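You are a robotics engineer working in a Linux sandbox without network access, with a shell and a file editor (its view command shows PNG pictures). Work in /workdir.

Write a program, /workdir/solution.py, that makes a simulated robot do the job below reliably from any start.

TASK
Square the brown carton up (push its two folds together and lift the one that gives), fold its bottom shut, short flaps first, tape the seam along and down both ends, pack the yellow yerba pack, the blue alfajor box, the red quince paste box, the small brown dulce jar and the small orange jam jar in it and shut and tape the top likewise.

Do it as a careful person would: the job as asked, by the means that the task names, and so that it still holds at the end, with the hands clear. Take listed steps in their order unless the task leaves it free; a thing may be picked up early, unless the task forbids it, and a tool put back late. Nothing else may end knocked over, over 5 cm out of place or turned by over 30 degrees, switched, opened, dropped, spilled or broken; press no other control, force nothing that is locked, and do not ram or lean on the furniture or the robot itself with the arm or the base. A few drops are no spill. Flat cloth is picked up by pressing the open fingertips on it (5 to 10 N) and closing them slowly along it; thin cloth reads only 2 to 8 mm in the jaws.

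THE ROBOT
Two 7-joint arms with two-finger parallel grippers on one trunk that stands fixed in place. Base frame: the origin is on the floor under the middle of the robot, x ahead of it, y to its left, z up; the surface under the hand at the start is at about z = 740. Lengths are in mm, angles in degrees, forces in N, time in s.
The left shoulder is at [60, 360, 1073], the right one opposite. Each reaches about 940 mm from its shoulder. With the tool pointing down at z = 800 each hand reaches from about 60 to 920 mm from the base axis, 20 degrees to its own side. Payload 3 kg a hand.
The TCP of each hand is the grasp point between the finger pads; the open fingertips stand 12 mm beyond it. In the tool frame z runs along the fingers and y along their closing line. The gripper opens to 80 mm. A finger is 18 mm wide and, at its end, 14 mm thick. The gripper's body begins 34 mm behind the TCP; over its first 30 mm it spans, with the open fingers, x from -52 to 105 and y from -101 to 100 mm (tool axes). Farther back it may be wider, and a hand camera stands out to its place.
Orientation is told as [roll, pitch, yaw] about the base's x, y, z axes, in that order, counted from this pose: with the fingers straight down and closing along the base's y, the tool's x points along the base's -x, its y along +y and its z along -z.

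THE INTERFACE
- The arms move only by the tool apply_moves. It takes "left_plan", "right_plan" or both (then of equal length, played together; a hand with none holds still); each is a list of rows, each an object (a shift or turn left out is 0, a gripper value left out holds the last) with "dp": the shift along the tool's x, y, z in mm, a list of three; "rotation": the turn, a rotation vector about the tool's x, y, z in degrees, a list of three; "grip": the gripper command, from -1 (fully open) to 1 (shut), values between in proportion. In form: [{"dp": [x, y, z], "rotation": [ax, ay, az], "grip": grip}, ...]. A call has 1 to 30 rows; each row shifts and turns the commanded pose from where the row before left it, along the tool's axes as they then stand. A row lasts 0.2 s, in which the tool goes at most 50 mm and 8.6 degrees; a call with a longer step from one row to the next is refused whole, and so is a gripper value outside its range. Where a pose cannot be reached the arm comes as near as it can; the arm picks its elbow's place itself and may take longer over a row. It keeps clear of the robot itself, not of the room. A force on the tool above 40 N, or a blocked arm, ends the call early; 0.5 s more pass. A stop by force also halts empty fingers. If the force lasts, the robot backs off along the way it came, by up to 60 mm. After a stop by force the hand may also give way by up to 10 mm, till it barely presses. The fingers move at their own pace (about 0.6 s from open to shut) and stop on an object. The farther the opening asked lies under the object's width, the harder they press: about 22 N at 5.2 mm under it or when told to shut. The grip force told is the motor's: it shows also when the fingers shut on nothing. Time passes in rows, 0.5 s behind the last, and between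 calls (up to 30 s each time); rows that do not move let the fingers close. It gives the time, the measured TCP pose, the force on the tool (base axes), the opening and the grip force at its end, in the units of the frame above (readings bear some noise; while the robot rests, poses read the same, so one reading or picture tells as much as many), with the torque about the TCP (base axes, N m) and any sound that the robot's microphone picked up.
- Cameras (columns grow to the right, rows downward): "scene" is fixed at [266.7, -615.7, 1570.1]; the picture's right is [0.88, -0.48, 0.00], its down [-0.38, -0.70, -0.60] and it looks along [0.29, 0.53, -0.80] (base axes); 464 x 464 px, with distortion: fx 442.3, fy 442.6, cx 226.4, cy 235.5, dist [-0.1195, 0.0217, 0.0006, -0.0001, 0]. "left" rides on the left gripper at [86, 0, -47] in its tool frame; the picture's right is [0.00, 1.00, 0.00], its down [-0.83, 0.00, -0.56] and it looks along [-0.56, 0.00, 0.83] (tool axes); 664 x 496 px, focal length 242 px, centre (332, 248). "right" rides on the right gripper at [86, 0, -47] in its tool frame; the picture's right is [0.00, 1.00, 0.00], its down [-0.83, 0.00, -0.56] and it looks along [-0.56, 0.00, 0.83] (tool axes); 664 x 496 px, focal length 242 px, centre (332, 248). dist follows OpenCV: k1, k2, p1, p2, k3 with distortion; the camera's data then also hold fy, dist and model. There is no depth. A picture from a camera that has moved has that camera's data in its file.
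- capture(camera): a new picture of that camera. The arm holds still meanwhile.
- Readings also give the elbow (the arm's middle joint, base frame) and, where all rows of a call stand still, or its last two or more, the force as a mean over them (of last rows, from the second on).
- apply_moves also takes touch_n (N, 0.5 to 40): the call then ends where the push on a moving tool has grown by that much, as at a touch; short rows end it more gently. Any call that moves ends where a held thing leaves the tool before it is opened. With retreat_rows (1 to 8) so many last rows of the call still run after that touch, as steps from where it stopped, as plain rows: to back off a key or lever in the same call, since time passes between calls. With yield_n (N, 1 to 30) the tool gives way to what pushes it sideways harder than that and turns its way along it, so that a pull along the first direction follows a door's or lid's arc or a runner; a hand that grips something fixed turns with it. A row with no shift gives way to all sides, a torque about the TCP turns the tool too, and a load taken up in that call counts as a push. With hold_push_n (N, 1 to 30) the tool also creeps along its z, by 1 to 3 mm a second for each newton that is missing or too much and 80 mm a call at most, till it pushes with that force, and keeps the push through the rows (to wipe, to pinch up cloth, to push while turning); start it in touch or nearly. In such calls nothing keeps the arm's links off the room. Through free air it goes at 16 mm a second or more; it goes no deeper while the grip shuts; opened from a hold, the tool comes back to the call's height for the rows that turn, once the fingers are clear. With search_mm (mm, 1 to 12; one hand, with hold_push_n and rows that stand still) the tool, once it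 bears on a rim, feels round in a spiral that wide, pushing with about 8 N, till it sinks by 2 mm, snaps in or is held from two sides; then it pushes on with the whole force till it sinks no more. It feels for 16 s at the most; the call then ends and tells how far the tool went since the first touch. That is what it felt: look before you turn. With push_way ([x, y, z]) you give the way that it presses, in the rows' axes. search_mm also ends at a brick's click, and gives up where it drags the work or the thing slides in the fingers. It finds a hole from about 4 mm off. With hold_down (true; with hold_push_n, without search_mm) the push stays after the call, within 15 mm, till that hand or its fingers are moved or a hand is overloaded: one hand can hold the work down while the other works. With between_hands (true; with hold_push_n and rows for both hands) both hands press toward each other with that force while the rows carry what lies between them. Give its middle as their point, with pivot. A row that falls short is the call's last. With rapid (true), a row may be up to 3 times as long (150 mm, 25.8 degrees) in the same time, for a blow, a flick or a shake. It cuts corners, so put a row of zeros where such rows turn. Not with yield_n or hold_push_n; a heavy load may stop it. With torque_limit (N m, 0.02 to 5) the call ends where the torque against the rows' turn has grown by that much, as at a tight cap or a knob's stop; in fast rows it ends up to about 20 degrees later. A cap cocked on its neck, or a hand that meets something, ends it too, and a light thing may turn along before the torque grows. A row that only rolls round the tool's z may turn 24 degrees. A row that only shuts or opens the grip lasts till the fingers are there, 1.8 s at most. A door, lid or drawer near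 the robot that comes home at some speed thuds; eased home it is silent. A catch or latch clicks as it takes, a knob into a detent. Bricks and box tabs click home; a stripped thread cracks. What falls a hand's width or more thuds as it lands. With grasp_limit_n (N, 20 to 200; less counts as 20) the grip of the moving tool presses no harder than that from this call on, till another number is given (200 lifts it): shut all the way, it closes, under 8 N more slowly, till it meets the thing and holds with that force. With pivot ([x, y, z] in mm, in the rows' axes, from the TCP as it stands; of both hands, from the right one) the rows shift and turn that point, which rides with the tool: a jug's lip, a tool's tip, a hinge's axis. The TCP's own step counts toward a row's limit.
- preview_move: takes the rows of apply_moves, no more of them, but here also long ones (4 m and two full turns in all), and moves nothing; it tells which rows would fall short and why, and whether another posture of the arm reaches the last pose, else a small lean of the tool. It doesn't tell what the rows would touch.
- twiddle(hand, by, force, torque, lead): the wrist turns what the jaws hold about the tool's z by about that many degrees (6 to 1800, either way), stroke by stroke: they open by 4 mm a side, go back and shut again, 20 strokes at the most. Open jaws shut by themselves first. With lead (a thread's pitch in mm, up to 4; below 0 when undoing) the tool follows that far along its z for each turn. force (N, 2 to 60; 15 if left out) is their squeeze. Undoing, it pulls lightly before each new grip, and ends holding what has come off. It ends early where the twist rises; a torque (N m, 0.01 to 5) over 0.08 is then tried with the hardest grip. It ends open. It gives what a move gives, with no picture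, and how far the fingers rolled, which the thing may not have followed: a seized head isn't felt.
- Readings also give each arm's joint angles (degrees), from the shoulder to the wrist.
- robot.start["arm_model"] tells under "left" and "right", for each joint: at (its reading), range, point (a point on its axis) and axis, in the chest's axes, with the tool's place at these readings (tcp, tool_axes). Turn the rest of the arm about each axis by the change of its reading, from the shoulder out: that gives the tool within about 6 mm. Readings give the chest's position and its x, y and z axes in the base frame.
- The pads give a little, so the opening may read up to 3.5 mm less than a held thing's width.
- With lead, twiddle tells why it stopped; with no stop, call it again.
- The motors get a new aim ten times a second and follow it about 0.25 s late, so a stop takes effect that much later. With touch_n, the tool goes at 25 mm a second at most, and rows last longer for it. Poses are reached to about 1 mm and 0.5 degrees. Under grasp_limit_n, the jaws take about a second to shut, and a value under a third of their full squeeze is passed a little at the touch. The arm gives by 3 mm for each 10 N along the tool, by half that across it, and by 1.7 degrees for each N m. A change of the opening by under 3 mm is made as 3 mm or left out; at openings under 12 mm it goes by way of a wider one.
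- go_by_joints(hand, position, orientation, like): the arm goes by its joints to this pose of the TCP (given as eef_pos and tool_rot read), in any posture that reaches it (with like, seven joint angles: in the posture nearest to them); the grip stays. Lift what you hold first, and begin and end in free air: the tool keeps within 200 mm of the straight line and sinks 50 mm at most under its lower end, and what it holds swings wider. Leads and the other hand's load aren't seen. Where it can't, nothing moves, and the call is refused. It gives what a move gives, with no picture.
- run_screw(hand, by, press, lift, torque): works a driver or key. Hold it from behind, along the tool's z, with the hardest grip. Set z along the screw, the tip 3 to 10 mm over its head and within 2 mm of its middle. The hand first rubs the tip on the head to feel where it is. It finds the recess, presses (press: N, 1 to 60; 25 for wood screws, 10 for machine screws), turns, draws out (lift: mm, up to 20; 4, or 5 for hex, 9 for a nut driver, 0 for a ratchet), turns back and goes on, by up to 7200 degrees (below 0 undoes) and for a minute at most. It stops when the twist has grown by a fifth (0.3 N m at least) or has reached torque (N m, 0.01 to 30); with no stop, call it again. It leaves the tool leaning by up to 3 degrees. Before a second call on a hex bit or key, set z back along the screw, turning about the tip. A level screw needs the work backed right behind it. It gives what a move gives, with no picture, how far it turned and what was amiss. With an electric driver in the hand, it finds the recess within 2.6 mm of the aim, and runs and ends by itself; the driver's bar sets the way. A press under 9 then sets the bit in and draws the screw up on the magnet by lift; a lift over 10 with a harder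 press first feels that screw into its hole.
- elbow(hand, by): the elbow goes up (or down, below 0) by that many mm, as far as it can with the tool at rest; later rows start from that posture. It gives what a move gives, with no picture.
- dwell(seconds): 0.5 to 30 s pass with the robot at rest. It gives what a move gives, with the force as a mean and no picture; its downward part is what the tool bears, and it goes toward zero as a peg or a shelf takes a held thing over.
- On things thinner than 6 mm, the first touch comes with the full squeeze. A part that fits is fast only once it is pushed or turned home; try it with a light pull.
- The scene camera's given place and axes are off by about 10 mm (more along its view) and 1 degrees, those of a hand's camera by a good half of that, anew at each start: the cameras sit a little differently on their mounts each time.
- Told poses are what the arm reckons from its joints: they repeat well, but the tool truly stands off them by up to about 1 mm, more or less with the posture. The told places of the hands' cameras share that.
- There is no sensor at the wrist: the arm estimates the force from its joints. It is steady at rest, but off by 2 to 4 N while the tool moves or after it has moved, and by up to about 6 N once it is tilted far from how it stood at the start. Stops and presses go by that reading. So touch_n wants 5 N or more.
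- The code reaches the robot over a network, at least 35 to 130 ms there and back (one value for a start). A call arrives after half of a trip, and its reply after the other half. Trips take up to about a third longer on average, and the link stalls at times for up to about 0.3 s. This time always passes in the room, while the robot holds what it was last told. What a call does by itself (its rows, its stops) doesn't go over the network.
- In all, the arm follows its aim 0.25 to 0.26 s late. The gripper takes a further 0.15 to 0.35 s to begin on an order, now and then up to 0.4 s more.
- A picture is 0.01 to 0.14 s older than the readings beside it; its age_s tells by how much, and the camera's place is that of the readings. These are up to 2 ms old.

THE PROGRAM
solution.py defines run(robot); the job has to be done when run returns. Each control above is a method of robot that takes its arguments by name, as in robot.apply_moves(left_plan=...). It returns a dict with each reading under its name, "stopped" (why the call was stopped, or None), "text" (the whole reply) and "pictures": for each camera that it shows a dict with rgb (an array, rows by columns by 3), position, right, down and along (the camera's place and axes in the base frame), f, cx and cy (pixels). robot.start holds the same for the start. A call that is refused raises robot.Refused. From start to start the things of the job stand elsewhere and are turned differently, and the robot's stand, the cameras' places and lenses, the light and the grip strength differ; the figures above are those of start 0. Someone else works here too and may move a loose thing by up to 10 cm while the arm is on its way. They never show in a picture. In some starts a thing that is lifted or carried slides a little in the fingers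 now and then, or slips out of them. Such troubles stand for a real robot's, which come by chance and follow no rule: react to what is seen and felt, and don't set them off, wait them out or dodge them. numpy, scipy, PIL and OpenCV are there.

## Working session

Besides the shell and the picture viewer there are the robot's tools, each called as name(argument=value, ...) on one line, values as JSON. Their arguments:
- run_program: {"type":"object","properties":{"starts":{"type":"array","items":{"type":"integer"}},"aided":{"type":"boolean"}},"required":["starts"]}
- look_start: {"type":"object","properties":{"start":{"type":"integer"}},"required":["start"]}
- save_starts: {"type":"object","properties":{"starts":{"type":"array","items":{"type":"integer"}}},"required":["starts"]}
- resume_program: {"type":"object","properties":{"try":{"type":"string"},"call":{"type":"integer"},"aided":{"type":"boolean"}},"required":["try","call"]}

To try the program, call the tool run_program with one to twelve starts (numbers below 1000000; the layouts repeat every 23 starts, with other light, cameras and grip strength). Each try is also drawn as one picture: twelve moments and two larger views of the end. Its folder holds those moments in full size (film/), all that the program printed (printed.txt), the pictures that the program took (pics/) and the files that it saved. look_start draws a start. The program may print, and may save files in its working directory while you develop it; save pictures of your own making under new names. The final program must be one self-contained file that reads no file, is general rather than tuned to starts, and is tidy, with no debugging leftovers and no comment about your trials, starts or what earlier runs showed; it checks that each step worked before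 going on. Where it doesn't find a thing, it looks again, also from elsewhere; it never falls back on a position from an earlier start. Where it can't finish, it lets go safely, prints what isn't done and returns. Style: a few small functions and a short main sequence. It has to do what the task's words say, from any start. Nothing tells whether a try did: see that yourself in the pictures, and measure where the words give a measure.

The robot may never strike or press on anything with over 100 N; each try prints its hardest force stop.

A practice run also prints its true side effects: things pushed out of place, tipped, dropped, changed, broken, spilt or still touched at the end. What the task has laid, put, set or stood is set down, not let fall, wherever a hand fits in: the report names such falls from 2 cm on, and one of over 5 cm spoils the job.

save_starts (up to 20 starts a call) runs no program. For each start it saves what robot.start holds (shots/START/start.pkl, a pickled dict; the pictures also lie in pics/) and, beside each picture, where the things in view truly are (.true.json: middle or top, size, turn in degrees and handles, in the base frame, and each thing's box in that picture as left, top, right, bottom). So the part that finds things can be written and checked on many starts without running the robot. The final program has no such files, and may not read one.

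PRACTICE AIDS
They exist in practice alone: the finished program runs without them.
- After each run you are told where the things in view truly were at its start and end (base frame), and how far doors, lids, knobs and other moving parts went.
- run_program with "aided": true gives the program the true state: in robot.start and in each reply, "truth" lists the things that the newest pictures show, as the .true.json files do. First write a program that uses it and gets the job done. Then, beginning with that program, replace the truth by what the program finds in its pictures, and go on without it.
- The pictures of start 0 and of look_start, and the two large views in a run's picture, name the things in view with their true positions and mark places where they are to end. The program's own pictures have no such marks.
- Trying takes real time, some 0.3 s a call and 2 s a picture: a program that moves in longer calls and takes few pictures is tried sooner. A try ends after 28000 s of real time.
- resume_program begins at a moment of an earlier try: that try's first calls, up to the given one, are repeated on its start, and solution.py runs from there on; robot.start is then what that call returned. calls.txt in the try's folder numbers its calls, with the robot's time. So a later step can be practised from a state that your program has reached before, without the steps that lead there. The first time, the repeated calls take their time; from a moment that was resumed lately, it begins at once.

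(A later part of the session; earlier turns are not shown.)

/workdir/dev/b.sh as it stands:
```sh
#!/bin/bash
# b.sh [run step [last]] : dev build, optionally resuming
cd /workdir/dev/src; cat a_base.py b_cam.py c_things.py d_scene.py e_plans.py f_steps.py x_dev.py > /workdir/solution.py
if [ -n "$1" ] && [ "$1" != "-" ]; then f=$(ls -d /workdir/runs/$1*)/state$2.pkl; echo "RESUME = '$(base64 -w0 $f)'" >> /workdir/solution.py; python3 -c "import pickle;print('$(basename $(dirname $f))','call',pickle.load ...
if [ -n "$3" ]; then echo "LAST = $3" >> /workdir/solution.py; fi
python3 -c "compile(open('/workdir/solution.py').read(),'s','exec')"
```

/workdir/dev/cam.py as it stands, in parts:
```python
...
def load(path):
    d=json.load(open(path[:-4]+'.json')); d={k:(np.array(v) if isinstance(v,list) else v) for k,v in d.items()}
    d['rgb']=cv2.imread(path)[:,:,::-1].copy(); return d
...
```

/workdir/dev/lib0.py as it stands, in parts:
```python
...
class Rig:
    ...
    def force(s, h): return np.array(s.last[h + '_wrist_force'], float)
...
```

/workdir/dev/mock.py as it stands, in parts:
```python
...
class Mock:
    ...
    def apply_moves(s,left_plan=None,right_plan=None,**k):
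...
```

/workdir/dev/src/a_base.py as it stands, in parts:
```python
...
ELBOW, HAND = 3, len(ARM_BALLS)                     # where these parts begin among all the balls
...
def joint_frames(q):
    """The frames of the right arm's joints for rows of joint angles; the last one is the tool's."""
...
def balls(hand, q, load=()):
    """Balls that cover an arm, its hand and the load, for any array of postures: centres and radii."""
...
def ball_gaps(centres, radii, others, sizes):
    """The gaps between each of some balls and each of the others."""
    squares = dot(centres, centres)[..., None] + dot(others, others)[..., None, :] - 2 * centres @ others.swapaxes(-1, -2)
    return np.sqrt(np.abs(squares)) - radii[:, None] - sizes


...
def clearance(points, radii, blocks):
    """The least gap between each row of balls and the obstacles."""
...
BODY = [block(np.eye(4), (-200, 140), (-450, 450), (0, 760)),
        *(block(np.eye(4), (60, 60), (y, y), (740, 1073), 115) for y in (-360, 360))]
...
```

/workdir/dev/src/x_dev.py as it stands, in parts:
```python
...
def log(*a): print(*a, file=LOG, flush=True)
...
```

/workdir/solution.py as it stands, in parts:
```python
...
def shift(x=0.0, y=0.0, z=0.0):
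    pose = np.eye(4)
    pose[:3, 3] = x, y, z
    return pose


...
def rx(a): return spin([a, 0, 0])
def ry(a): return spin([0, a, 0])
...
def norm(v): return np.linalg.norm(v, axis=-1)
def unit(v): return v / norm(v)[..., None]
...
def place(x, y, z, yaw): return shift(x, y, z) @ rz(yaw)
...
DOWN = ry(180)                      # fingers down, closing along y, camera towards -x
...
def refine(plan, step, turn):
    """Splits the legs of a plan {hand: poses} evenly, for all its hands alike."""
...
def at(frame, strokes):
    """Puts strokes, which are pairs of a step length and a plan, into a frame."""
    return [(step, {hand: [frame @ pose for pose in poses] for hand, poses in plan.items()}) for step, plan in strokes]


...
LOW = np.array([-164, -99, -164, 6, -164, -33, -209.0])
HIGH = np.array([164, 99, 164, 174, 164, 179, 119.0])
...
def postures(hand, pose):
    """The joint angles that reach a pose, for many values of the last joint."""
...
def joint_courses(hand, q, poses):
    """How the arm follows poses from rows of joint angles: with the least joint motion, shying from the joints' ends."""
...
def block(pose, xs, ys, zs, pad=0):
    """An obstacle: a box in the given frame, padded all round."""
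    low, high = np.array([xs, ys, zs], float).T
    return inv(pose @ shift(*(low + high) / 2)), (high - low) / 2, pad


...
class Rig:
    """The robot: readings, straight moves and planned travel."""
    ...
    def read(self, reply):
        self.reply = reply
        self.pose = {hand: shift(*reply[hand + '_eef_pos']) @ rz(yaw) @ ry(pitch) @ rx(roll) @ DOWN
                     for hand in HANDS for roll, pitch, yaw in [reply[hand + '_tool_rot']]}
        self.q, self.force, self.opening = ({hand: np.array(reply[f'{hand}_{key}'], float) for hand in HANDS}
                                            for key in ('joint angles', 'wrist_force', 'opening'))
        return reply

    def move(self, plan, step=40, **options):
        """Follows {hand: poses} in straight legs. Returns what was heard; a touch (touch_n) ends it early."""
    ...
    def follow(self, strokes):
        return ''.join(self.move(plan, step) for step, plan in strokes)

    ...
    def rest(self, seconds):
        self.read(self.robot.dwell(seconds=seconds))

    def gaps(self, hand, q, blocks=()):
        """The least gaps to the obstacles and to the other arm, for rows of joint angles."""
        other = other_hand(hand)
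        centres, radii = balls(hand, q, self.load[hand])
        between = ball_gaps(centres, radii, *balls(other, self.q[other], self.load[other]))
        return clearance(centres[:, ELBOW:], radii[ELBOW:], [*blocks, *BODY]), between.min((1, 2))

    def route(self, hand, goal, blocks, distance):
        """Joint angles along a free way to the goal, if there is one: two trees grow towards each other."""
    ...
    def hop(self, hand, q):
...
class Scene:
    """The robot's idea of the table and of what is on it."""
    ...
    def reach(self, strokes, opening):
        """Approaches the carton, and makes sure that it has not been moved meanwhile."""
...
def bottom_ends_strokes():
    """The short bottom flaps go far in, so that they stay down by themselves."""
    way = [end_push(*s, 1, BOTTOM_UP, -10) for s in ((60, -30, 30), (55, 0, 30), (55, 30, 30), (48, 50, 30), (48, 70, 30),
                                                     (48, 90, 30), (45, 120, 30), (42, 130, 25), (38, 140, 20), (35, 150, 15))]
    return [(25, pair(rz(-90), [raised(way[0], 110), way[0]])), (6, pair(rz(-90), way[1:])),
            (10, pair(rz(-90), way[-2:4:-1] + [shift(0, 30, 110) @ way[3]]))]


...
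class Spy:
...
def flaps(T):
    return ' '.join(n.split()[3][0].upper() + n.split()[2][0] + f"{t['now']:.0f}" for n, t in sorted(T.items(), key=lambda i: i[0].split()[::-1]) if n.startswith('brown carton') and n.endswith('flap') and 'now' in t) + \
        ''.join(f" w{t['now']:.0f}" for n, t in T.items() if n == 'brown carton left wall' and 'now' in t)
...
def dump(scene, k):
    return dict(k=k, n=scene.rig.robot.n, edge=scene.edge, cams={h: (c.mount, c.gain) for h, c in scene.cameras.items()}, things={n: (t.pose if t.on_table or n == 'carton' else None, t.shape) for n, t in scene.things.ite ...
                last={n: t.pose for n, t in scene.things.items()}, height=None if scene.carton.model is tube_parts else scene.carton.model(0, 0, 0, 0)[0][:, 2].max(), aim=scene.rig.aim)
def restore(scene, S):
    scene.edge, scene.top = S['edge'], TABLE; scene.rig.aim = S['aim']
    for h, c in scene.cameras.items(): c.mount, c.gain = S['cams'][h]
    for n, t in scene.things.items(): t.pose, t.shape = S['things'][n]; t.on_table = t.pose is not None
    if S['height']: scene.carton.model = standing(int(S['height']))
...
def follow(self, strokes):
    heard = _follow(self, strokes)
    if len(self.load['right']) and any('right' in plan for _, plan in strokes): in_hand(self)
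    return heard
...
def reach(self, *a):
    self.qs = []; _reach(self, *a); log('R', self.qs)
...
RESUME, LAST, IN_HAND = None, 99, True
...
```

```bash
cd /workdir/runs; awk '/STEP 16 /,/STEP 17 /' 079_start40/log.txt | cut -c1-330 | head -64; awk '/STEP 1 /,/RETRY/' 079_start40/log.txt | cut -c1-260 | head -32
```

```text
STEP 16 shut the top 592
  593 apply [44,13,7,117,-9,33,-163] [-64,-58,42,153,49,86,-118] lr [-2,-1,-1] [-2,-1,1] 79.9 79.9 
  594 go_by left [-2,0,0] [-2,0,0] 79.9 79.9 
  595 go_by left [-1,-2,0] [-1,0,1] 79.9 79.9 
  596 go_by left [-1,-2,-1] [0,1,2] 79.9 79.9 
  597 go_by right [0,-2,0] [0,0,0] 79.9 79.9 
  598 apply [-11,3,38,118,15,58,-91] [-57,-58,42,156,50,82,-113] lr [-1,-2,0] [1,0,0] 79.9 79.9 
F 600 carton [ 466. -141.   50.] [-29. -32.  -4.  -4.] [0.72] err [-0.6  0. ] -0.8 Bb90 Bf90 Bl90 Br90 Tb-32 Tf-31 Tl0 Tr-2 w89
  601 apply [-11,3,38,118,15,58,-91] [-57,-58,42,156,50,82,-113] lr [0,-2,0] [1,0,0] 79.9 79.9 
  602 go_by left [-3,0,1] [0,-1,1] 79.9 79.9 
  603 go_by left [-1,0,-1] [-1,0,1] 79.9 79.9 
  604 go_by left [-2,-1,1] [-1,1,1] 79.9 79.9 
  605 go_by right [-2,-2,0] [0,0,1] 79.9 79.9 
  606 go_by right [-2,-1,0] [0,-1,3] 79.9 79.9 
  607 go_by right [-2,-1,1] [-1,0,2] 79.9 79.9 
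  608 go_by right [-2,-2,1] [-1,0,0] 79.9 79.9 
  609 apply [65,14,-24,113,7,60,-3] [70,-58,-55,160,-46,79,-87] lr [-2,-2,1] [-1,0,0] 79.9 79.9 
R [0.66]
  612 apply [63,20,-22,116,10,52,-5] [73,-50,-66,164,-55,66,-84] lr [-2,-2,0] [0,1,2] 79.9 79.9 
  613 apply [69,28,-18,114,13,46,2] [92,-52,-100,161,-91,40,-67] lr [0,2,3] [2,2,7] 79.9 79.9 
  614 apply [69,28,-18,114,14,46,2] [92,-52,-100,161,-91,40,-67] lr [-1,2,2] [2,2,7] 79.9 79.9 
  615 apply [92,-52,-100,161,-91,40,-67] r [-1,2,2] [2,2,7] 79.9 79.9 
TROUBLE ["right hand out of reach, approached as far as the arm can: row 1 (row 1: the arm would meet the robot's body; short by 8.0 mm and 0.0 degrees)", 'stops so far: 1, the hardest at 40 N'] [ 69.  28. -18. 114.  14.  46.   2.] [  92.  -52. -100.  161.  -91.   40.  -67.] [[153.0, 11.0], [38.0, 11.0]]
RETRY 615 an arm fell short of its aim
  616 dwell  [-1,2,2] [2,2,7] 79.9 79.9 
  617 apply [69,28,-18,114,14,46,2] l [-1,2,2] [2,2,7] 79.9 79.9 
  618 apply [69,26,-18,113,12,48,3] l [-1,0,0] [2,2,7] 79.9 79.9 
  619 apply [92,-52,-100,161,-91,40,-67] r [-1,-1,0] [1,2,7] 79.9 79.9 
  620 apply [92,-52,-100,161,-91,40,-67] r [-1,-1,0] [2,2,7] 79.9 79.9 
TROUBLE ["right hand out of reach, approached as far as the arm can: row 1 (row 1: the arm would meet the robot's body; short by 10.0 mm and 0.0 degrees)", 'stops so far: 1, the hardest at 40 N'] [ 69.  26. -18. 113.  12.  48.   3.] [  92.  -52. -100.  161.  -91.   40.  -67.] [[153.0, 12.0], [38.0, 12.0]]
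  621 apply [69,26,-18,113,12,48,3] [92,-52,-100,161,-91,40,-67] lr [-1,-1,0] [2,2,7] 79.9 79.9 
  622 apply [68,20,-20,120,11,47,1] l [-1,-1,1] [1,1,6] 79.9 79.9 
  623 apply [67,14,-21,126,8,46,0] l [-2,-2,-2] [1,1,6] 79.9 79.9 
  624 go_by left [-1,-2,-1] [0,1,7] 79.9 79.9 
  625 go_by left [-2,-1,-2] [1,0,7] 79.9 79.9 
  626 go_by left [-2,-2,0] [0,1,7] 79.9 79.9 
  627 go_by right [-2,-1,1] [-1,0,-1] 79.9 79.9 
  628 go_by right [-2,0,0] [-1,-1,-1] 79.9 79.9 
  629 go_by right [-2,-1,1] [-1,0,1] 79.9 79.9 
  630 go_by right [-2,-1,0] [0,-1,1] 79.9 79.9 
  631 go_by right [-2,-1,0] [-2,1,2] 79.9 79.9 
  632 apply [-5,3,32,118,16,59,-91] [-57,-58,42,156,50,82,-113] lr [-2,-1,0] [-2,1,2] 79.9 79.9 
F 634 carton [ 466. -141.   50.] [ -29.  -33. -140.   59.] [0.61] err [-0.6 -0.2] 0.0 Bb90 Bf90 Bl90 Br90 Tb-31 Tf-31 Tl59 Tr49 w89
  635 apply [-5,3,32,118,16,59,-91] [-57,-58,42,156,50,82,-113] lr [-2,-1,0] [-2,1,2] 79.9 79.9 
  636 go_by left [-1,-1,0] [-1,0,0] 79.9 79.9 
  637 go_by right [-1,-1,0] [-2,-1,2] 79.9 79.9 
  638 apply [7,4,17,116,16,60,-94] [-39,-46,33,156,40,69,-101] lr [-1,0,0] [-2,-1,2] 79.9 79.9 
F 640 carton [ 466. -141.   50.] [-29. -31. 225.  59.] [0.63] err [-0.7 -0.3] 0.2 Bb90 Bf90 Bl90 Br90 Tb-31 Tf-31 Tl59 Tr49 w89
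  641 apply [7,4,17,116,16,60,-94] [-39,-46,33,156,40,69,-101] lr [-1,0,0] [-2,-1,2] 79.9 79.9 
  642 go_by left [-2,0,-3] [-1,-2,0] 79.9 79.9 
  643 go_by left [-2,-1,0] [-1,0,0] 79.9 79.9 
  644 go_by left [-1,0,-1] [0,-1,0] 79.9 79.9 
  645 go_by right [-1,0,-2] [0,-1,0] 79.9 79.9 
  646 go_by right [-1,-1,-1] [0,0,0] 79.9 79.9 
  647 go_by right [-1,-2,-1] [-2,0,2] 79.9 79.9 
  648 go_by right [-1,-2,-2] [-1,0,1] 79.9 79.9 
  649 apply [65,14,-25,113,7,60,-3] [70,-58,-55,160,-47,79,-87] lr [-1,-2,-2] [-1,0,1] 79.9 79.9 
R [0.62]
  652 apply [63,20,-23,116,10,52,-5] [73,-50,-66,164,-55,66,-85] lr [-2,0,2] [0,1,1] 79.9 79.9 
  653 apply [69,28,-19,114,13,46,3] [92,-50,-100,161,-90,38,-67] lr [-1,2,3] [1,2,4] 79.9 79.9 
  654 apply [69,28,-18,114,13,46,3] [92,-50,-100,162,-90,38,-67] lr [0,1,3] [1,2,4] 79.9 79.9 
  655 apply [92,-50,-100,162,-90,38,-67] r [-1,0,3] [2,1,4] 79.9 79.9 
TROUBLE ["right hand out of reach, approached as far as the arm can: row 1 (row 1: the arm would meet the robot's body; short by 8.0 mm and 0.0 degrees)", 'stops so far: 1, the hardest at 40 N'] [ 69.  28. -18. 114.  13.  46.   3.] [  92.  -50. -100.  162.  -90.   38.  -67.] [[153.0, 11.0], [37.0, 11.0]]
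RETRY 655 an arm fell short of its aim
STEP 1 square the carton 51
  52 apply [27,-22,2,140,1,51,-2] [3,-31,4,147,6,54,-16] lr [-4,-3,-1] [0,-2,1] 79.9 79.9 
  53 go_by left [-1,-1,1] [-1,-1,0] 79.9 79.9 
  54 go_by left [-1,0,1] [-2,0,0] 79.9 79.9 
  55 go_by left [-2,0,-1] [-2,0,0] 79.9 79.9 
  56 go_by right [-1,-1,0] [-1,1,0] 79.9 79.9 
  57 go_by right [-1,-1,0] [-1,1,0] 79.9 79.9 
  58 go_by right [-1,0,0] [0,0,2] 79.9 79.9 
  59 apply [16,13,21,106,11,58,-79] [-18,-35,-7,154,12,62,-99] lr [-1,0,0] [0,0,2] 79.9 79.9 
F 61 carton [ 474. -175.   -4.] [3.] [0.86] err [-0.3  0.1] -0.3 Bb0 Bl0 Br-0 Tb0 Tf0 Tl0 Tr-0 w2
SITE [ 450. -172.  -19.]
  62 apply [-18,-35,-7,154,12,62,-99] r [-1,0,0] [0,0,2] 79.9 79.9 
  63 go_by right [-1,-1,-1] [-2,-1,1] 79.9 79.9 
  64 go_by right [-2,-1,-1] [-1,0,1] 79.9 79.9 
  65 go_by right [-2,-1,-1] [-3,0,0] 79.9 79.9 
  66 go_by right [-2,-1,0] [-2,-1,0] 79.9 79.9 
  67 apply [100,36,-77,147,60,41,-24] r [-2,-1,0] [-2,-1,0] 79.9 79.9 
R [0.89]
  70 apply [85,42,-59,143,74,36,-32] r [-2,-1,0] [0,-1,1] 79.9 79.9 
  71 apply [83,43,-56,142,76,36,-34] r [-2,-1,0] [-2,0,2] 79.9 79.9 stopped in row 6 (right hand): the force on the tool passed its limit at 40 N (the readings are from after the stop); the commanded pose is now the me
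TROUBLE ['stops so far: 1, the hardest at 40 N', 'stopped in row 6 (right hand): the force on the tool passed its limit at 40 N (the readings are from after the stop); the commanded pose is now the measured one'] [ 16.  13.  21. 106.  11.  58. -79.] [ 83.  43.
RETRY 71 stopped in row 6 (right hand): the force on the tool passed its limit at 40 N (the readings are from after the stop); the commanded pose is now the measured one
```

```bash
cd /workdir/runs; grep -m1 TROUBLE 079_start40/log.txt; grep -h "would meet" 0*/log.txt | cut -c1-60,200-420 | head; cd ../dev; cat > g9.py <<'EOF'
from rp import *
ql,qr=np.array([69,28,-18,114,14,46,2.]),np.array([92,-52,-100,161,-91,40,-67.])
cl,r=balls('left',ql); cr,r=balls('right',qr)
G=ball_gaps(cr,r,cl,r)
for k in np.argsort(G.ravel())[:12]: i,j=divmod(k,len(r)); print('R',i,'L',j,G[i,j].round(1))
print('arm-only'); G2=G.copy(); G2[HAND:,HAND:]=999
for k in np.argsort(G2.ravel())[:6]: i,j=divmod(k,len(r)); print('R',i,'L',j,G[i,j].round(1))
for i in range(len(r)): print(i,cr[i],r[i],clearance(cr[i][None],r[i:i+1],BODY).round(), ball_gaps(cr[i][None],r[i:i+1],cr[:3],r[:3]).round())
print(joint_frames(qr[None])[0,:,:3,3])
q=np.array([83,43,-56,142,76,36,-34.]); c,r=balls('right',q); print(c[:14]); print(joint_frames(q[None])[0,-1])
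EOF
python3 g9.py
```

```text
TROUBLE ['stops so far: 1, the hardest at 40 N', 'stopped in row 6 (right hand): the force on the tool passed its limit at 40 N (the readings are from after the stop); the commanded pose is now the measured one'] [ 16.  13.  21. 106.  11.  58. -79.] [ 83.  43. -56. 142.  76.  36. -34.] [[153.0, 90.0], [153.0, 90.0]]
TROUBLE ["right hand out of reach, approached as far as the 73.  35. -31.  94.  21.  56.  61.] [-29. -37.  -6. 171.  48. 110. -24.] [[118.0, 50.0], [-15.0, 50.0]]
TROUBLE ["right hand out of reach, approached as far as the 72.  35. -30.  94.  20.  57.  61.] [-30. -35.  -4. 171.  50. 110. -25.] [[119.0, 45.0], [-10.0, 45.0]]
TROUBLE ["right hand out of reach, approached as far as the 70.  35. -28.  94.  18.  56.  62.] [-29. -35.  -5. 171.  49. 110. -25.] [[122.0, 48.0], [-12.0, 48.0]]
TROUBLE ["right hand out of reach, approached as far as the 69.  34. -26.  94.  18.  56.  63.] [-30. -36.  -3. 171.  50. 110. -25.] [[123.0, 47.0], [-11.0, 47.0]]
TROUBLE ['left hand out of reach, approached as far as the a.    3.  123.   10.   50. -108.] [[142.0, 39.0], [142.0, 39.0]]
TROUBLE ['left hand out of reach, approached as far as the a.    5.  123.    9.   50. -108.] [[142.0, 38.0], [142.0, 38.0]]
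TROUBLE ['left hand out of reach, approached as far as the a.    4.  123.    9.   49. -108.] [[142.0, 40.0], [142.0, 40.0]]
TROUBLE ['left hand out of reach, approached as far as the a.    3.  122.   10.   50. -109.] [[142.0, 39.0], [142.0, 39.0]]
TROUBLE ['left hand out of reach, approached as far as the a 72. 166.  85.  34. -78.] [[139.0, 64.0], [28.0, 64.0]]
TROUBLE ['left hand out of reach, approached as far as the a 72. 166.  85.  34. -78.] [[140.0, 64.0], [28.0, 64.0]]
R 18 L 18 19.5
R 17 L 17 23.4
R 18 L 17 25.2
R 18 L 20 26.3
R 20 L 18 26.8
R 17 L 19 26.8
R 19 L 17 27.3
R 17 L 18 28.3
R 20 L 17 28.9
R 17 L 20 31.5
R 18 L 19 31.5
R 17 L 16 31.9
arm-only
R 12 L 9 80.2
R 11 L 9 83.5
R 13 L 9 99.8
R 12 L 11 100.7
R 11 L 11 102.3
R 11 L 12 102.8
0 [  60. -360. 1073.] 75.0 -190.0 [[-150.   19.   99.]]
1 [  64.3 -482.9 1169. ] 62.0 -21.0 [[  19. -124.  -44.]]
2 [  66.5 -545.9 1218.3] 62.0 59.0 [[  99.  -44. -124.]]
3 [ 157.8 -584.2 1295.1] 62.0 153.0 [[193.  63.   1.]]
4 [ 142.6 -645.4 1217.5] 62.0 153.0 [[193.  63.   1.]]
5 [ 246.9 -595.5 1222. ] 58.0 163.0 [[203. 101.  67.]]
6 [ 267.6 -545.  1178.1] 58.0 124.0 [[164.  93.  85.]]
7 [ 235.9 -460.4 1113.7] 38.0 54.0 [[ 94.  82. 117.]]
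8 [ 255.6 -407.2 1067.8] 46.0 40.0 [[ 80. 121. 171.]]
9 [ 267.5 -341.5 1013.3] 53.0 40.0 [[ 89. 177. 237.]]
10 [ 361.6 -375.3 1042.1] 52.0 135.0 [[177. 227. 270.]]
11 [ 360.3 -294.5 1072.1] 48.0 144.0 [[184. 254. 303.]]
12 [ 369.4 -280.2 1024.6] 46.0 158.0 [[202. 286. 339.]]
13 [ 377.8 -270.7  964.9] 45.0 170.0 [[227. 323. 380.]]
14 [ 451.4 -317.4  904.6] 21.0 258.0 [[332. 414. 464.]]
15 [ 421.7 -296.6  922. ] 14.0 238.0 [[308. 397. 449.]]
16 [ 361.1 -236.9  896.3] 18.0 192.0 [[277. 392. 455.]]
17 [ 438.2 -201.4  907.8] 24.0 271.0 [[343. 450. 508.]]
18 [ 434.3 -205.7  935.2] 24.0 266.0 [[329. 432. 489.]]
19 [ 413.2 -230.2  899.7] 24.0 237.0 [[315. 422. 481.]]
20 [ 409.3 -234.6  927.1] 24.0 232.0 [[300. 403. 461.]]
21 [ 388.3 -259.   891.6] 24.0 204.0 [[289. 396. 455.]]
22 [ 384.4 -263.4  918.9] 24.0 199.0 [[273. 376. 434.]]
23 [ 363.3 -287.9  883.4] 24.0 173.0 [[266. 371. 431.]]
24 [ 359.4 -292.2  910.8] 24.0 168.0 [[248. 350. 409.]]
25 [ 338.3 -316.7  875.3] 24.0 143.0 [[245. 349. 408.]]
26 [ 334.4 -321.1  902.7] 24.0 138.0 [[226. 326. 385.]]
27 [ 420.7 -221.9  852. ] 18.0 253.0 [[352. 464. 524.]]
28 [ 395.1 -251.4  843.6] 18.0 219.0 [[327. 439. 499.]]
29 [ 369.5 -281.   835.3] 18.0 186.0 [[305. 415. 476.]]
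[[  60.  -360.  1073. ]
 [  60.  -360.  1073. ]
 [  60.  -360.  1073. ]
 [ 150.2 -614.8 1256.3]
 [ 341.5 -364.8 1021.5]
 [ 341.5 -364.8 1021.5]
 [ 396.2 -250.2  835.8]]
[[  60.  -360.  1073. ]
 [  73.  -254.4 1187.1]
 [  79.6 -200.2 1245.6]
 [ 134.2  -87.4 1244.4]
 [ 182.3 -154.4 1300.9]
 [ 249.4  -88.9 1233.1]
 [ 282.4 -113.1 1176.3]
 [ 361.8  -94.3 1101. ]
 [ 397.4 -118.  1041.9]
 [ 445.9 -136.1  973. ]
 [ 385.9 -218.9  992.3]
 [ 465.1 -248.5 1009.2]
 [ 470.8 -252.2  959.2]
 [ 470.9 -251.7  898.2]]
[[  -1.     0.1    0.   471.2]
 [   0.1    1.     0.  -250.5]
 [  -0.     0.    -1.   766.2]
 [   0.     0.     0.     1. ]]
```

```bash
cd /workdir/runs; for d in 07[689]_*; do awk '/STEP 1 /,/DONE 1 /' $d/log.txt | awk -v d=$d '/^SITE/{n++} /^R /{r=1;k=0;next} r&&/apply/{k++; if(k==2 && $4=="r") print d,$0; if(k>2) r=0}' | cut -c1-130; done
```

```text
076_start10   68 apply [2,26,3,139,-6,15,-17] r [-2,-2,-1] [-6,-2,18] 80.0 80.0 
076_start10   88 apply [1,21,3,150,-7,9,-3] r [-3,-1,-2] [-3,-1,16] 80.0 80.0 
076_start10   109 apply [-3,21,6,151,-14,8,4] r [1,-1,-1] [-6,-3,18] 80.0 80.0 
076_start14   71 apply [5,30,3,130,-5,20,18] r [-2,0,-1] [-7,-4,17] 80.0 79.7 
076_start15   70 apply [9,30,3,130,-6,20,19] r [0,1,0] [-6,-2,14] 79.9 79.9 
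076_start15   91 apply [9,30,-1,129,0,20,26] r [-1,1,1] [-6,0,14] 79.9 79.9 
076_start16   69 apply [1,43,0,105,0,33,-25] r [-1,1,0] [-3,-1,11] 80.0 80.0 
076_start17   70 apply [83,44,-56,142,76,36,-33] r [0,0,0] [-4,1,22] 79.9 79.9 
076_start17   94 apply [-82,-50,117,148,86,44,-27] r [1,-1,0] [-3,0,20] 79.9 79.9 
076_start17   115 apply [-91,-39,124,148,79,32,-25] r [0,0,-1] [-3,1,20] 79.9 79.9 
076_start18   69 apply [3,29,1,132,-2,19,-4] r [-2,0,0] [-6,-3,14] 79.9 79.9 
076_start19   69 apply [6,38,1,114,-2,28,8] r [1,-2,1] [-5,-1,14] 80.2 80.2 
076_start20   69 apply [10,35,2,120,-2,25,12] r [-1,0,0] [-5,-1,13] 80.0 80.0 
076_start21   69 apply [19,44,2,102,-3,34,29] r [0,1,0] [-5,-2,14] 80.1 80.1 
076_start22   70 apply [2,31,2,129,-3,21,0] r [1,0,1] [-5,-2,13] 80.0 80.0 
076_start3   71 apply [5,33,0,124,0,23,5] r [-1,4,0] [-4,3,13] 80.1 80.1 
076_start3   91 apply [51,45,-43,121,55,36,-29] r [-1,1,0] [-6,3,15] 80.1 80.1 
076_start9   73 apply [-42,31,45,149,-70,23,57] r [0,-2,2] [-2,-2,19] 80.1 79.5 
078_start1   69 apply [10,46,0,97,0,36,32] r [0,1,0] [-4,-2,11] 80.0 80.0 
078_start10   68 apply [2,26,4,139,-6,15,-16] r [0,-2,-2] [-5,0,16] 80.0 80.0 
078_start14   71 apply [5,30,4,130,-5,20,18] r [-2,0,-1] [-7,-3,16] 80.0 80.0 
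078_start16   69 apply [1,43,0,105,0,33,-25] r [-1,0,1] [-6,0,12] 80.0 80.0 
078_start17   70 apply [84,44,-56,142,76,36,-33] r [0,0,-2] [-4,-1,19] 79.9 79.9 
078_start17   93 apply [-85,-49,118,147,84,42,-28] r [0,0,-1] [-3,2,19] 79.9 79.9 
078_start17   114 apply [-93,-39,125,148,78,32,-24] r [0,-1,0] [-4,3,20] 79.9 79.7 
078_start18   69 apply [3,29,1,132,-2,19,-4] r [-2,1,1] [-3,-2,15] 79.9 79.9 
078_start21   69 apply [20,44,2,102,-3,34,29] r [1,3,0] [-6,0,13] 80.1 80.1 
078_start22   120 apply [1,31,2,129,-2,21,0] r [2,-1,1] [-6,-2,14] 80.0 80.0 
078_start3   71 apply [5,33,0,125,0,22,5] r [-1,1,2] [-4,1,15] 80.1 80.1 
078_start3   91 apply [53,46,-45,121,57,37,-29] r [0,0,1] [-6,3,16] 80.1 79.8 
078_start4   70 apply [-3,37,3,116,-3,27,-22] r [-1,-1,-1] [-5,-3,15] 80.1 79.8 
078_start4   89 apply [-1,32,2,125,-3,22,-12] r [-1,-1,1] [-5,-1,17] 80.1 80.1 
078_start4   108 apply [2,32,0,126,0,22,-13] r [0,0,0] [-5,-2,16] 80.1 80.1 
078_start5   69 apply [14,36,2,119,-2,26,5] r [-1,-1,2] [-6,-2,13] 79.9 79.9 
078_start6   70 apply [16,33,2,124,-2,23,32] r [1,1,-1] [-4,-2,18] 80.0 79.8 
078_start6   91 apply [10,23,5,145,-9,12,42] r [0,0,-1] [-5,-3,20] 80.0 80.0 
079_start11   68 apply [3,47,-2,95,2,37,2] r [0,1,2] [-5,0,11] 80.0 80.0 
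079_start21   69 apply [19,44,2,102,-3,34,29] r [0,1,0] [-3,-1,14] 80.1 80.1 
079_start22   70 apply [2,31,1,129,-2,21,0] r [0,-1,2] [-6,-2,14] 80.0 80.0 
079_start24   70 apply [9,46,0,97,-1,37,32] r [0,1,0] [-7,-1,12] 79.9 79.9 
079_start24   91 apply [12,39,-2,112,2,29,29] r [1,0,0] [-5,-2,13] 79.9 79.9 
079_start24   112 apply [12,38,-2,113,2,29,29] r [1,-1,1] [-6,-1,12] 79.9 79.9 
079_start25   69 apply [7,28,-1,135,2,17,5] r [-1,-1,-1] [-4,-1,16] 80.1 80.1 
079_start35   71 apply [16,30,1,131,-1,20,18] r [0,1,0] [-6,-3,17] 80.0 80.0 
079_start40   71 apply [83,43,-56,142,76,36,-34] r [-2,-1,0] [-2,0,2] 79.9 79.9 stopped in row 6 (right hand): the force on the to
079_start40   103 apply [83,43,-56,142,76,36,-33] r [-2,-2,1] [-7,1,25] 79.9 79.9 
079_start40   127 apply [-84,-49,118,148,85,42,-25] r [-1,-2,0] [-4,0,19] 79.9 79.9 
079_start41   69 apply [2,29,1,132,-2,19,-4] r [3,2,-1] [-3,-2,14] 80.0 80.0 
079_start7   218 apply [1,34,0,121,0,24,-4] r [2,0,1] [-6,2,12] 79.9 79.9 
079_start8   119 apply [13,23,1,145,-2,12,15] r [-1,0,0] [-5,-2,16] 79.9 79.9 
```

```bash
cd /workdir/runs; grep -H "would meet" 0*/log.txt | sed 's/right hand out of reach, approached as far as the arm can//; s/left hand out of reach, approached as far as the arm can/L/' | cut -c1-330 | awk 'NR==1||NR==5||NR==9||NR==11'; grep -H REFUSED 0*/log.txt | cut -c1-330 | tail -12; cd ../dev; cat > g10.py <<'EOF'
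from rp import *
import re
Q=[]
for f in sorted(glob.glob('/workdir/runs/07*/log.txt')):
    for l in open(f):
        m=re.match(r'\s+(\d+) apply (\[\S+\])(?: (\[\S+\]))? (lr|l|r) ',l)
        if m:
            for g in (m[2],m[3]):
                if g and g.count(',')==6: Q.append((eval(g),f.split('/')[3],m[1]))
q=np.array([x[0] for x in Q],float); print(len(q))
c,r=balls('right',q)
for name,idx in (('fore',[5,6,7,8,9]),('wrist',[10,11,12,13]),('hand',list(range(14,30)))):
    g=clearance(c[:,idx],r[idx],BODY); s=ball_gaps(c[:,idx],r[idx],c[:,:1],r[:1]).min((1,2)); print(name)
    seen=set()
    for k in np.argsort(g):
        if Q[k][1] in seen: continue
        seen.add(Q[k][1]); print('  ',g[k].round(),s[k].round(),Q[k])
        if len(seen)>7: break
EOF
python3 g10.py
```

```text
072_start17/log.txt:TROUBLE [": row 21 (row 21: the arm would meet the robot's body; short by 3.0 mm and 1.0 degrees)", 'stops so far: 1, the hardest at 52 N'] [ 73.  35. -31.  94.  21.  56.  61.] [-29. -37.  -6. 171.  48. 110. -24.] [[118.0, 50.0], [-15.0, 50.0]]
074_start15/log.txt:TROUBLE ['L: row 6 (row 6: the arm would meet the other arm; short by 7.0 mm and 0.0 degrees)'] [ 31.  21.  13. 109.  -3.  43. -19.] [  12.   10.    3.  123.   10.   50. -108.] [[142.0, 39.0], [142.0, 39.0]]
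074_start17/log.txt:TROUBLE ['L: row 5 (row 5: the arm would meet the other arm; short by 4.0 mm and 0.0 degrees)'] [ 12.  16.  53. 109. -14.  62. 119.] [-91. -36.  72. 166.  85.  34. -78.] [[139.0, 64.0], [28.0, 64.0]]
074_start17/log.txt:TROUBLE ['L: row 1 (row 1: the arm would meet the other arm; short by 18.0 mm and 0.0 degrees)', 'stops so far: 1'] [  1.  10.  61. 114. -10.  62. 115.] [-118.  -37.   80.  158. -100.  -33.  119.] [[142.0, 64.0], [61.0, 69.0]]
078_start17/log.txt:REFUSED 767 go_by_joints it found no way there; nothing moved {'position': [360.0, -558.0, 889.0], 'like': [25.0, -29.0, -81.0, 166.0, -78.0, 17.0, 32.0]}
078_start17/log.txt:REFUSED 768 go_by_joints it found no way there; nothing moved {'position': [360.0, -558.0, 889.0], 'like': [25.0, -29.0, -81.0, 166.0, -78.0, 17.0, 32.0]}
078_start17/log.txt:REFUSED 769 go_by_joints it found no way there; nothing moved {'position': [360.0, -558.0, 889.0], 'like': [25.0, -29.0, -81.0, 166.0, -78.0, 17.0, 32.0]}
078_start17/log.txt:REFUSED 776 go_by_joints it found no way there; nothing moved {'position': [360.0, -558.0, 889.0], 'like': [25.0, -29.0, -81.0, 166.0, -78.0, 17.0, 32.0]}
078_start17/log.txt:REFUSED 777 go_by_joints it found no way there; nothing moved {'position': [360.0, -558.0, 889.0], 'like': [25.0, -29.0, -81.0, 166.0, -78.0, 17.0, 32.0]}
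078_start17/log.txt:REFUSED 778 go_by_joints it found no way there; nothing moved {'position': [360.0, -558.0, 889.0], 'like': [25.0, -29.0, -81.0, 166.0, -78.0, 17.0, 32.0]}
078_start17/log.txt:REFUSED 828 go_by_joints it found no way there; nothing moved {'position': [360.0, -558.0, 889.0], 'like': [25.0, -29.0, -81.0, 166.0, -78.0, 17.0, 32.0]}
078_start17/log.txt:REFUSED 829 go_by_joints it found no way there; nothing moved {'position': [360.0, -558.0, 889.0], 'like': [25.0, -29.0, -81.0, 166.0, -78.0, 17.0, 32.0]}
078_start17/log.txt:REFUSED 830 go_by_joints it found no way there; nothing moved {'position': [360.0, -558.0, 889.0], 'like': [25.0, -29.0, -81.0, 166.0, -78.0, 17.0, 32.0]}
078_start17/log.txt:REFUSED 837 go_by_joints it found no way there; nothing moved {'position': [360.0, -558.0, 889.0], 'like': [25.0, -29.0, -81.0, 166.0, -78.0, 17.0, 32.0]}
078_start17/log.txt:REFUSED 838 go_by_joints it found no way there; nothing moved {'position': [360.0, -558.0, 889.0], 'like': [25.0, -29.0, -81.0, 166.0, -78.0, 17.0, 32.0]}
078_start17/log.txt:REFUSED 839 go_by_joints it found no way there; nothing moved {'position': [360.0, -558.0, 889.0], 'like': [25.0, -29.0, -81.0, 166.0, -78.0, 17.0, 32.0]}
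16941
fore
   24.0 64.0 ([103, -8, -98, 170, -37, -1, -96], '076_start9', '563')
   26.0 66.0 ([-137, 90, 82, 174, -17, 56, 28], '074_start4', '287')
   30.0 70.0 ([108, -9, -102, 169, -36, 0, -98], '076_start17', '648')
   31.0 71.0 ([108, -8, -102, 170, -31, 0, -101], '078_start17', '567')
   34.0 75.0 ([92, -50, -100, 162, -90, 38, -67], '079_start40', '660')
   48.0 88.0 ([36, -38, -72, 162, -55, 46, 58], '074_start17', '308')
   66.0 106.0 ([-113, 84, 96, 169, -4, 36, 39], '074_start1', '306')
   66.0 106.0 ([88, -45, -103, 156, -88, 34, -56], '078_start16', '527')
wrist
   35.0 75.0 ([-24, -15, -4, 173, 34, 5, -45], '078_start17', '262')
   36.0 76.0 ([-33, -19, -9, 172, 85, 81, -19], '079_start23', '93')
   40.0 80.0 ([-137, 46, 121, 173, 54, 58, -19], '074_start1', '309')
   49.0 89.0 ([-6, -26, -12, 171, 71, 87, -32], '079_start24', '276')
   53.0 93.0 ([-24, -24, 10, 170, 75, 95, -34], '079_start21', '234')
   58.0 104.0 ([-137, 90, 82, 174, -17, 56, 28], '074_start4', '287')
   59.0 251.0 ([92, 31, -21, 142, -149, 63, 5], '074_start9', '409')
   63.0 103.0 ([78, 59, -94, 166, 99, 56, -81], '076_start17', '318')
hand
   21.0 75.0 ([-2, -14, -39, 156, 19, 113, -47], '074_start17', '401')
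   23.0 77.0 ([-44, -11, 3, 155, 21, 116, -55], '074_start9', '356')
   30.0 70.0 ([-19, -18, -18, 163, 46, 102, -38], '074_start18', '265')
   31.0 71.0 ([-15, -23, -11, 168, 56, 98, -35], '074_start0', '293')
   31.0 71.0 ([-16, -22, -12, 167, 54, 98, -36], '074_start19', '262')
   33.0 73.0 ([-4, -24, -19, 169, 56, 94, -33], '074_start20', '266')
   34.0 75.0 ([-25, -16, -12, 161, 45, 105, -40], '074_start15', '290')
   37.0 77.0 ([-18, -14, -25, 159, 39, 105, -40], '074_start3', '312')
```

```bash
cd /workdir/dev; cp -r src bak079; python3 -c "
import json;L=json.load(open('layouts.json'))
print(type(L), (list(L.items()) if isinstance(L,dict) else L)[0])
print([(k,v['edge']) for k,v in L.items()])" | cut -c1-1500; cat > exp4.py <<'EOF'

def probe(robot):
    rig = Rig(robot); rng = np.random.default_rng(1); out = []
    blocks = [block(np.eye(4), (330, 1400), (-1100, 600), (600, 800)), block(np.eye(4), (640, 1400), (-1100, 600), (600, 1050))]
    rig.move({'left': [shift(-80, 250, 80) @ rig.pose['left']]})
    while len(out) < 110:
        pose = place(rng.uniform(400, 500), rng.uniform(-600, -50), rng.uniform(840, 1050), rng.uniform(-180, 180)) @ rx(rng.normal(0, 18)) @ ry(rng.normal(0, 18)) @ DOWN
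        Q = postures('right', pose)
        if not len(Q): continue
        Q = Q[(rig.gaps('right', Q, blocks)[0] > 45) & (Q[:, 3] < 160) & (np.minimum(Q - LOW, HIGH - Q).min(1) > 15) & (joint_frames(Q)[:, 3, 2, 3] > 1050)]
        if not len(Q): continue
        q = Q[rng.integers(len(Q))]
        d = unit(np.array([-1, rng.normal(0, 0.3), rng.uniform(0, 0.4)])); end = shift(*290 * d) @ pose
        c = joint_courses('right', q[None], refine({'right': [pose, end]}, 10, 5)['right'])[0]
        g = rig.gaps('right', c, [])[0]; ok = (np.minimum(c - LOW, HIGH - c).min(1) > 2).cumprod().astype(bool)
        if g[ok].min() > 15: continue
        try:
            way = rig.route('right', q, blocks, 45)
            if not way or not all(rig.hop('right', s) for s in way): continue
            loc = (pose[:3, :3].T @ (9.6 * d)).tolist()
            r = rig.read(robot.apply_moves(right_plan=[{'dp': loc}] * 30))
            why = [l for l in r['text'].splitlines() if 'short' in l or 'stopped' in l]
            out.append((rig.q['right'].tolist(), why[:1])); log(out[-1])
            back = (rig.pose['right'][:3, :3].T @ (pose[:3, 3] - rig.pose['right'][:3, 3]) / 10).tolist()
            rig.read(robot.apply_moves(right_plan=[{'dp': back}] * 10))
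        except Trouble as e: log('T', e)
    json.dump(out, open('probe.json', 'w'))

def flapx(robot):
    S = pickle.loads(base64.b64decode(RESUME)); spy = Spy(robot, S['n']); scene = Scene(Rig(spy)); restore(scene, S); rig = scene.rig
    def show(tag):
        rig.rest(0.5); spy.capture(camera='scene'); log('X', tag, flaps(spy.T), np.round(rig.force['left']), np.round(rig.force['right']))
    strokes = at(scene.carton.pose, bottom_ends_strokes()); scene.reach(strokes, 80); rig.follow(strokes[:2]); show(0)
    last = {h: p[-1] for h, p in strokes[1][1].items()}; ax = scene.carton.pose[:3, 0]
    for k in (2, 4, 6, 8, 10, 12):
        try: rig.move({'left': [shift(*k * ax) @ last['left']], 'right': [shift(*-k * ax) @ last['right']]}, 1.1)
        except Trouble as e: log(e); break
        show(k)
        if max(norm(rig.force['left']), norm(rig.force['right'])) > 18: break
        if k in (4, 8):
            rig.move({h: [last[h]] + p for h, p in strokes[2][1].items()}, 10); show('rest'); rig.follow(strokes[:2])
    rig.move({h: [last[h]] + p for h, p in strokes[2][1].items()}, 10); show('rest'); rig.rest(20); show('later')

def run(robot):
    (flapx if robot.start['time'] > 1 else probe)(robot)
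EOF
./b.sh 079_start7 3; cat exp4.py >> ../solution.py
```

```text
<class 'dict'> ('0', {'edge': 298, 'leaflet': [717, -251, -3], 'carton': [521.0, -183.0, -34.0], 'yerba pack': [627.0, 173.0, 76.0], 'alfajor box': [538.0, 196.0, 76.0], 'quince box': [758.0, 140.0, 76.0], 'dulce jar': [687.0, 104.0, 76.0], 'jam jar': [712.0, 205.0, 76.0], 'tape gun': [507.0, -537.0, -13.0], 'tray': [640.0, 170.0, 76.0]})
[('0', 298), ('1', 496), ('2', 348), ('3', 400), ('4', 496), ('5', 448), ('6', 398), ('7', 446), ('8', 348), ('9', 202), ('10', 346), ('11', 448), ('16', 448), ('15', 348), ('14', 350), ('13', 446), ('17', 200), ('12', 348), ('20', 398), ('19', 400), ('18', 396), ('21', 498), ('22', 398)]
079_start7 call 291
```

run_program(starts=[1], aided=true)

```text
start 1: the program ran to its end; ended at 1881 s after 800 calls; force stops 0; side effects: none; picture: runs/080_start1/film.png
truly, at the start (base frame, mm): brown carton middle [747.0, -172.0, 742.0], turned -112.0 degrees; yellow yerba pack middle [738.0, 192.0, 775.0], turned 65.0 degrees; brown carton inside top [706.0, -156.0, 823.0], turned -112.0 degrees; blue alfajor box middle [654.0, 231.0, 771.0], turned 65.0 degrees; red quince paste box middle [860.0, 136.0, 767.0], turned 65.0 degrees; small brown dulce jar middle [784.0, 114.0, 779.0], turned 65.0 degrees; small orange jam jar middle [828.0, 208.0, 779.0], turned 65.0 degrees; brown carton back bottom flap middle [603.0, -287.0, 751.0], turned to 0.0 degrees (shut 90.0, open 0.0); brown carton back wall middle [688.0, -321.0, 751.0], turned to 178.0 degrees (shut 90.0, open 0.0); brown carton front bottom flap middle [663.0, -138.0, 742.0], turned to 0.0 degrees (shut 90.0, open 0.0); brown carton left bottom flap middle [681.0, -103.0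, 748.0], turned to 0.0 degrees (shut 90.0, open 0.0); brown carton back top flap middle [773.0, -355.0, 751.0], turned to 0.0 degrees (shut 90.0, open 0.0); brown carton left wall middle [762.0, -135.0, 748.0], turned to 2.0 degrees (shut 90.0, open 0.0); green parts tray middle [749.0, 187.0, 746.0], turned 65.0 degrees; brown carton front top flap middle [832.0, -206.0, 742.0], turned to 0.0 degrees (shut 90.0, open 0.0); brown carton left top flap middle [843.0, -168.0, 748.0], turned to 0.0 degrees (shut 90.0, open 0.0)
truly, at the end (base frame, mm): brown carton middle [747.0, -172.0, 742.0], turned -112.0 degrees; yellow yerba pack middle [738.0, 192.0, 775.0], turned 65.0 degrees; brown carton inside top [706.0, -156.0, 823.0], turned -112.0 degrees; blue alfajor box middle [654.0, 231.0, 771.0], turned 65.0 degrees; red quince paste box middle [860.0, 136.0, 767.0], turned 65.0 degrees; small brown dulce jar middle [784.0, 114.0, 779.0], turned 65.0 degrees; small orange jam jar middle [828.0, 208.0, 779.0], turned 65.0 degrees; brown carton back bottom flap middle [603.0, -287.0, 751.0], turned to 0.0 degrees (shut 90.0, open 0.0); brown carton back wall middle [688.0, -321.0, 751.0], turned to 178.0 degrees (shut 90.0, open 0.0); brown carton front bottom flap middle [663.0, -138.0, 742.0], turned to 0.0 degrees (shut 90.0, open 0.0); brown carton left bottom flap middle [681.0, -103.0, 748.0], turned to 0.0 degrees (shut 90.0, open 0.0); brown carton back top flap middle [773.0, -355.0, 751.0], turned to 0.0 degrees (shut 90.0, open 0.0); brown carton left wall middle [762.0, -135.0, 748.0], turned to 2.0 degrees (shut 90.0, open 0.0); brown carton front top flap middle [832.0, -206.0, 742.0], turned to 0.0 degrees (shut 90.0, open 0.0); red tape gun middle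 [686.0, -588.0, 769.0], turned 11.0 degrees; brown carton left top flap middle [843.0, -168.0, 748.0], turned to 0.0 degrees (shut 90.0, open 0.0)
truly, parts that move: brown carton back bottom flap turns from 90 (shut) to 0 (open) degrees: 0 at the start, 0 to 0 on the way, 0 at the end; brown carton back wall turns from 90 (shut) to 0 (open) degrees: 178 at the start, 178 to 178 on the way, 178 at the end; brown carton front bottom flap turns from 90 (shut) to 0 (open) degrees: 0 at the start, 0 to 0 on the way, 0 at the end; brown carton left bottom flap turns from 90 (shut) to 0 (open) degrees: 0 at the start, 0 to 0 on the way, 0 at the end; brown carton back top flap turns from 90 (shut) to 0 (open) degrees: 0 at the start, 0 to 0 on the way, 0 at the end; brown carton left wall turns from 90 (shut) to 0 (open) degrees: 2 at the start, 2 to 2 on the way, 2 at the end; brown carton front top flap turns from 90 (shut) to 0 (open) degrees: 0 at the start, 0 to 0 on the way, 0 at the end; brown carton left top flap turns from 90 (shut) to 0 (open) degrees: 0 at the start, 0 to 0 on the way, 0 at the end
```

resume_program(try="079_start7", call=291, aided=true)

```text
start 7: the program ran to its end; ended at 470 s after 50 calls; force stops 0; side effects: none; picture: runs/081_start7/film.png
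truly, at the start (base frame, mm): brown carton middle [621.0, -280.0, 742.0], turned -86.0 degrees; yellow yerba pack middle [667.0, 82.0, 775.0], turned -128.0 degrees; brown carton inside top [577.0, -284.0, 823.0], turned -86.0 degrees; blue alfajor box middle [739.0, 25.0, 771.0], turned -128.0 degrees; red quince paste box middle [561.0, 166.0, 767.0], turned -128.0 degrees; small brown dulce jar middle [640.0, 169.0, 779.0], turned -128.0 degrees; small orange jam jar middle [576.0, 88.0, 779.0], turned -128.0 degrees; brown carton back bottom flap middle [542.0, -447.0, 751.0], turned to 0.0 degrees (shut 90.0, open 0.0); brown carton front bottom flap middle [530.0, -287.0, 742.0], turned to 0.0 degrees (shut 90.0, open 0.0); brown carton back wall middle [633.0, -440.0, 751.0], turned to 178.0 degrees (shut 90.0, open 0.0); brown carton left bottom flap middle [531.0, -247.0, 748.0], turned to 0.0 degrees (shut 90.0, open 0.0); brown carton left wall middle [618.0, -240.0, 748.0], turned to 2.0 degrees (shut 90.0, open 0.0); brown carton back top flap middle [725.0, -433.0, 751.0], turned to 0.0 degrees (shut 90.0, open 0.0); brown carton front top flap middle [712.0, -273.0, 742.0], turned to 0.0 degrees (shut 90.0, open 0.0); brown carton left top flap middle [705.0, -234.0, 748.0], turned to 0.0 degrees (shut 90.0, open 0.0); red tape gun middle [670.0, -659.0, 769.0], turned 22.0 degrees
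truly, at the end (base frame, mm): brown carton middle [559.0, -241.0, 871.0], turned -99.0 degrees; yellow yerba pack middle [667.0, 82.0, 775.0], turned -128.0 degrees; brown carton inside top [640.0, -253.0, 916.0], turned -99.0 degrees; blue alfajor box middle [739.0, 25.0, 771.0], turned -128.0 degrees; red quince paste box middle [561.0, 166.0, 767.0], turned -128.0 degrees; small brown dulce jar middle [640.0, 169.0, 779.0], turned -128.0 degrees; small orange jam jar middle [576.0, 88.0, 779.0], turned -128.0 degrees; brown carton right bottom flap middle [629.0, -337.0, 908.0], turned to 105.0 degrees (shut 90.0, open 0.0); brown carton left bottom flap middle [651.0, -174.0, 908.0], turned to 104.9 degrees (shut 90.0, open 0.0); brown carton right wall middle [622.0, -376.0, 871.0], turned to 87.8 degrees (shut 90.0, open 0.0); brown carton left wall middle [658.0, -135.0, 871.0], turned to 87.8 degrees (shut 90.0, open 0.0); brown carton front bottom flap middle [559.0, -241.0, 963.0], turned to 0.0 degrees (shut 90.0, open 0.0); brown carton back bottom flap middle [720.0, -271.0, 963.0], turned to 0.0 degrees (shut 90.0, open 0.0); brown carton back wall middle [720.0, -271.0, 871.0], turned to 92.2 degrees (shut 90.0, open 0.0); brown carton right top flap middle [621.0, -376.0, 784.0], turned to -0.0 degrees (shut 90.0, open 0.0); brown carton left top flap middle [658.0, -135.0, 784.0], turned to -0.0 degrees (shut 90.0, open 0.0)
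truly, parts that move: brown carton back bottom flap turns from 90 (shut) to 0 (open) degrees: 0 at the start, 0 to 0 on the way, 0 at the end; brown carton front bottom flap turns from 90 (shut) to 0 (open) degrees: 0 at the start, 0 to 0 on the way, 0 at the end; brown carton back wall turns from 90 (shut) to 0 (open) degrees: 178 at the start, 45.8 to 178 on the way, 92.2 at the end; brown carton left bottom flap turns from 90 (shut) to 0 (open) degrees: 0 at the start, 0 to 172 on the way, 104.9 at the end; brown carton left wall turns from 90 (shut) to 0 (open) degrees: 2 at the start, 2 to 134.2 on the way, 87.8 at the end; brown carton back top flap turns from 90 (shut) to 0 (open) degrees: 0 at the start, -0.1 to 0.1 on the way, -0.1 at the end; brown carton front top flap turns from 90 (shut) to 0 (open) degrees: 0 at the start, 0 to 0.1 on the way, 0.1 at the end; brown carton left top flap turns from 90 (shut) to 0 (open) degrees: 0 at the start, 0 to 0 on the way, -0 at the end
```

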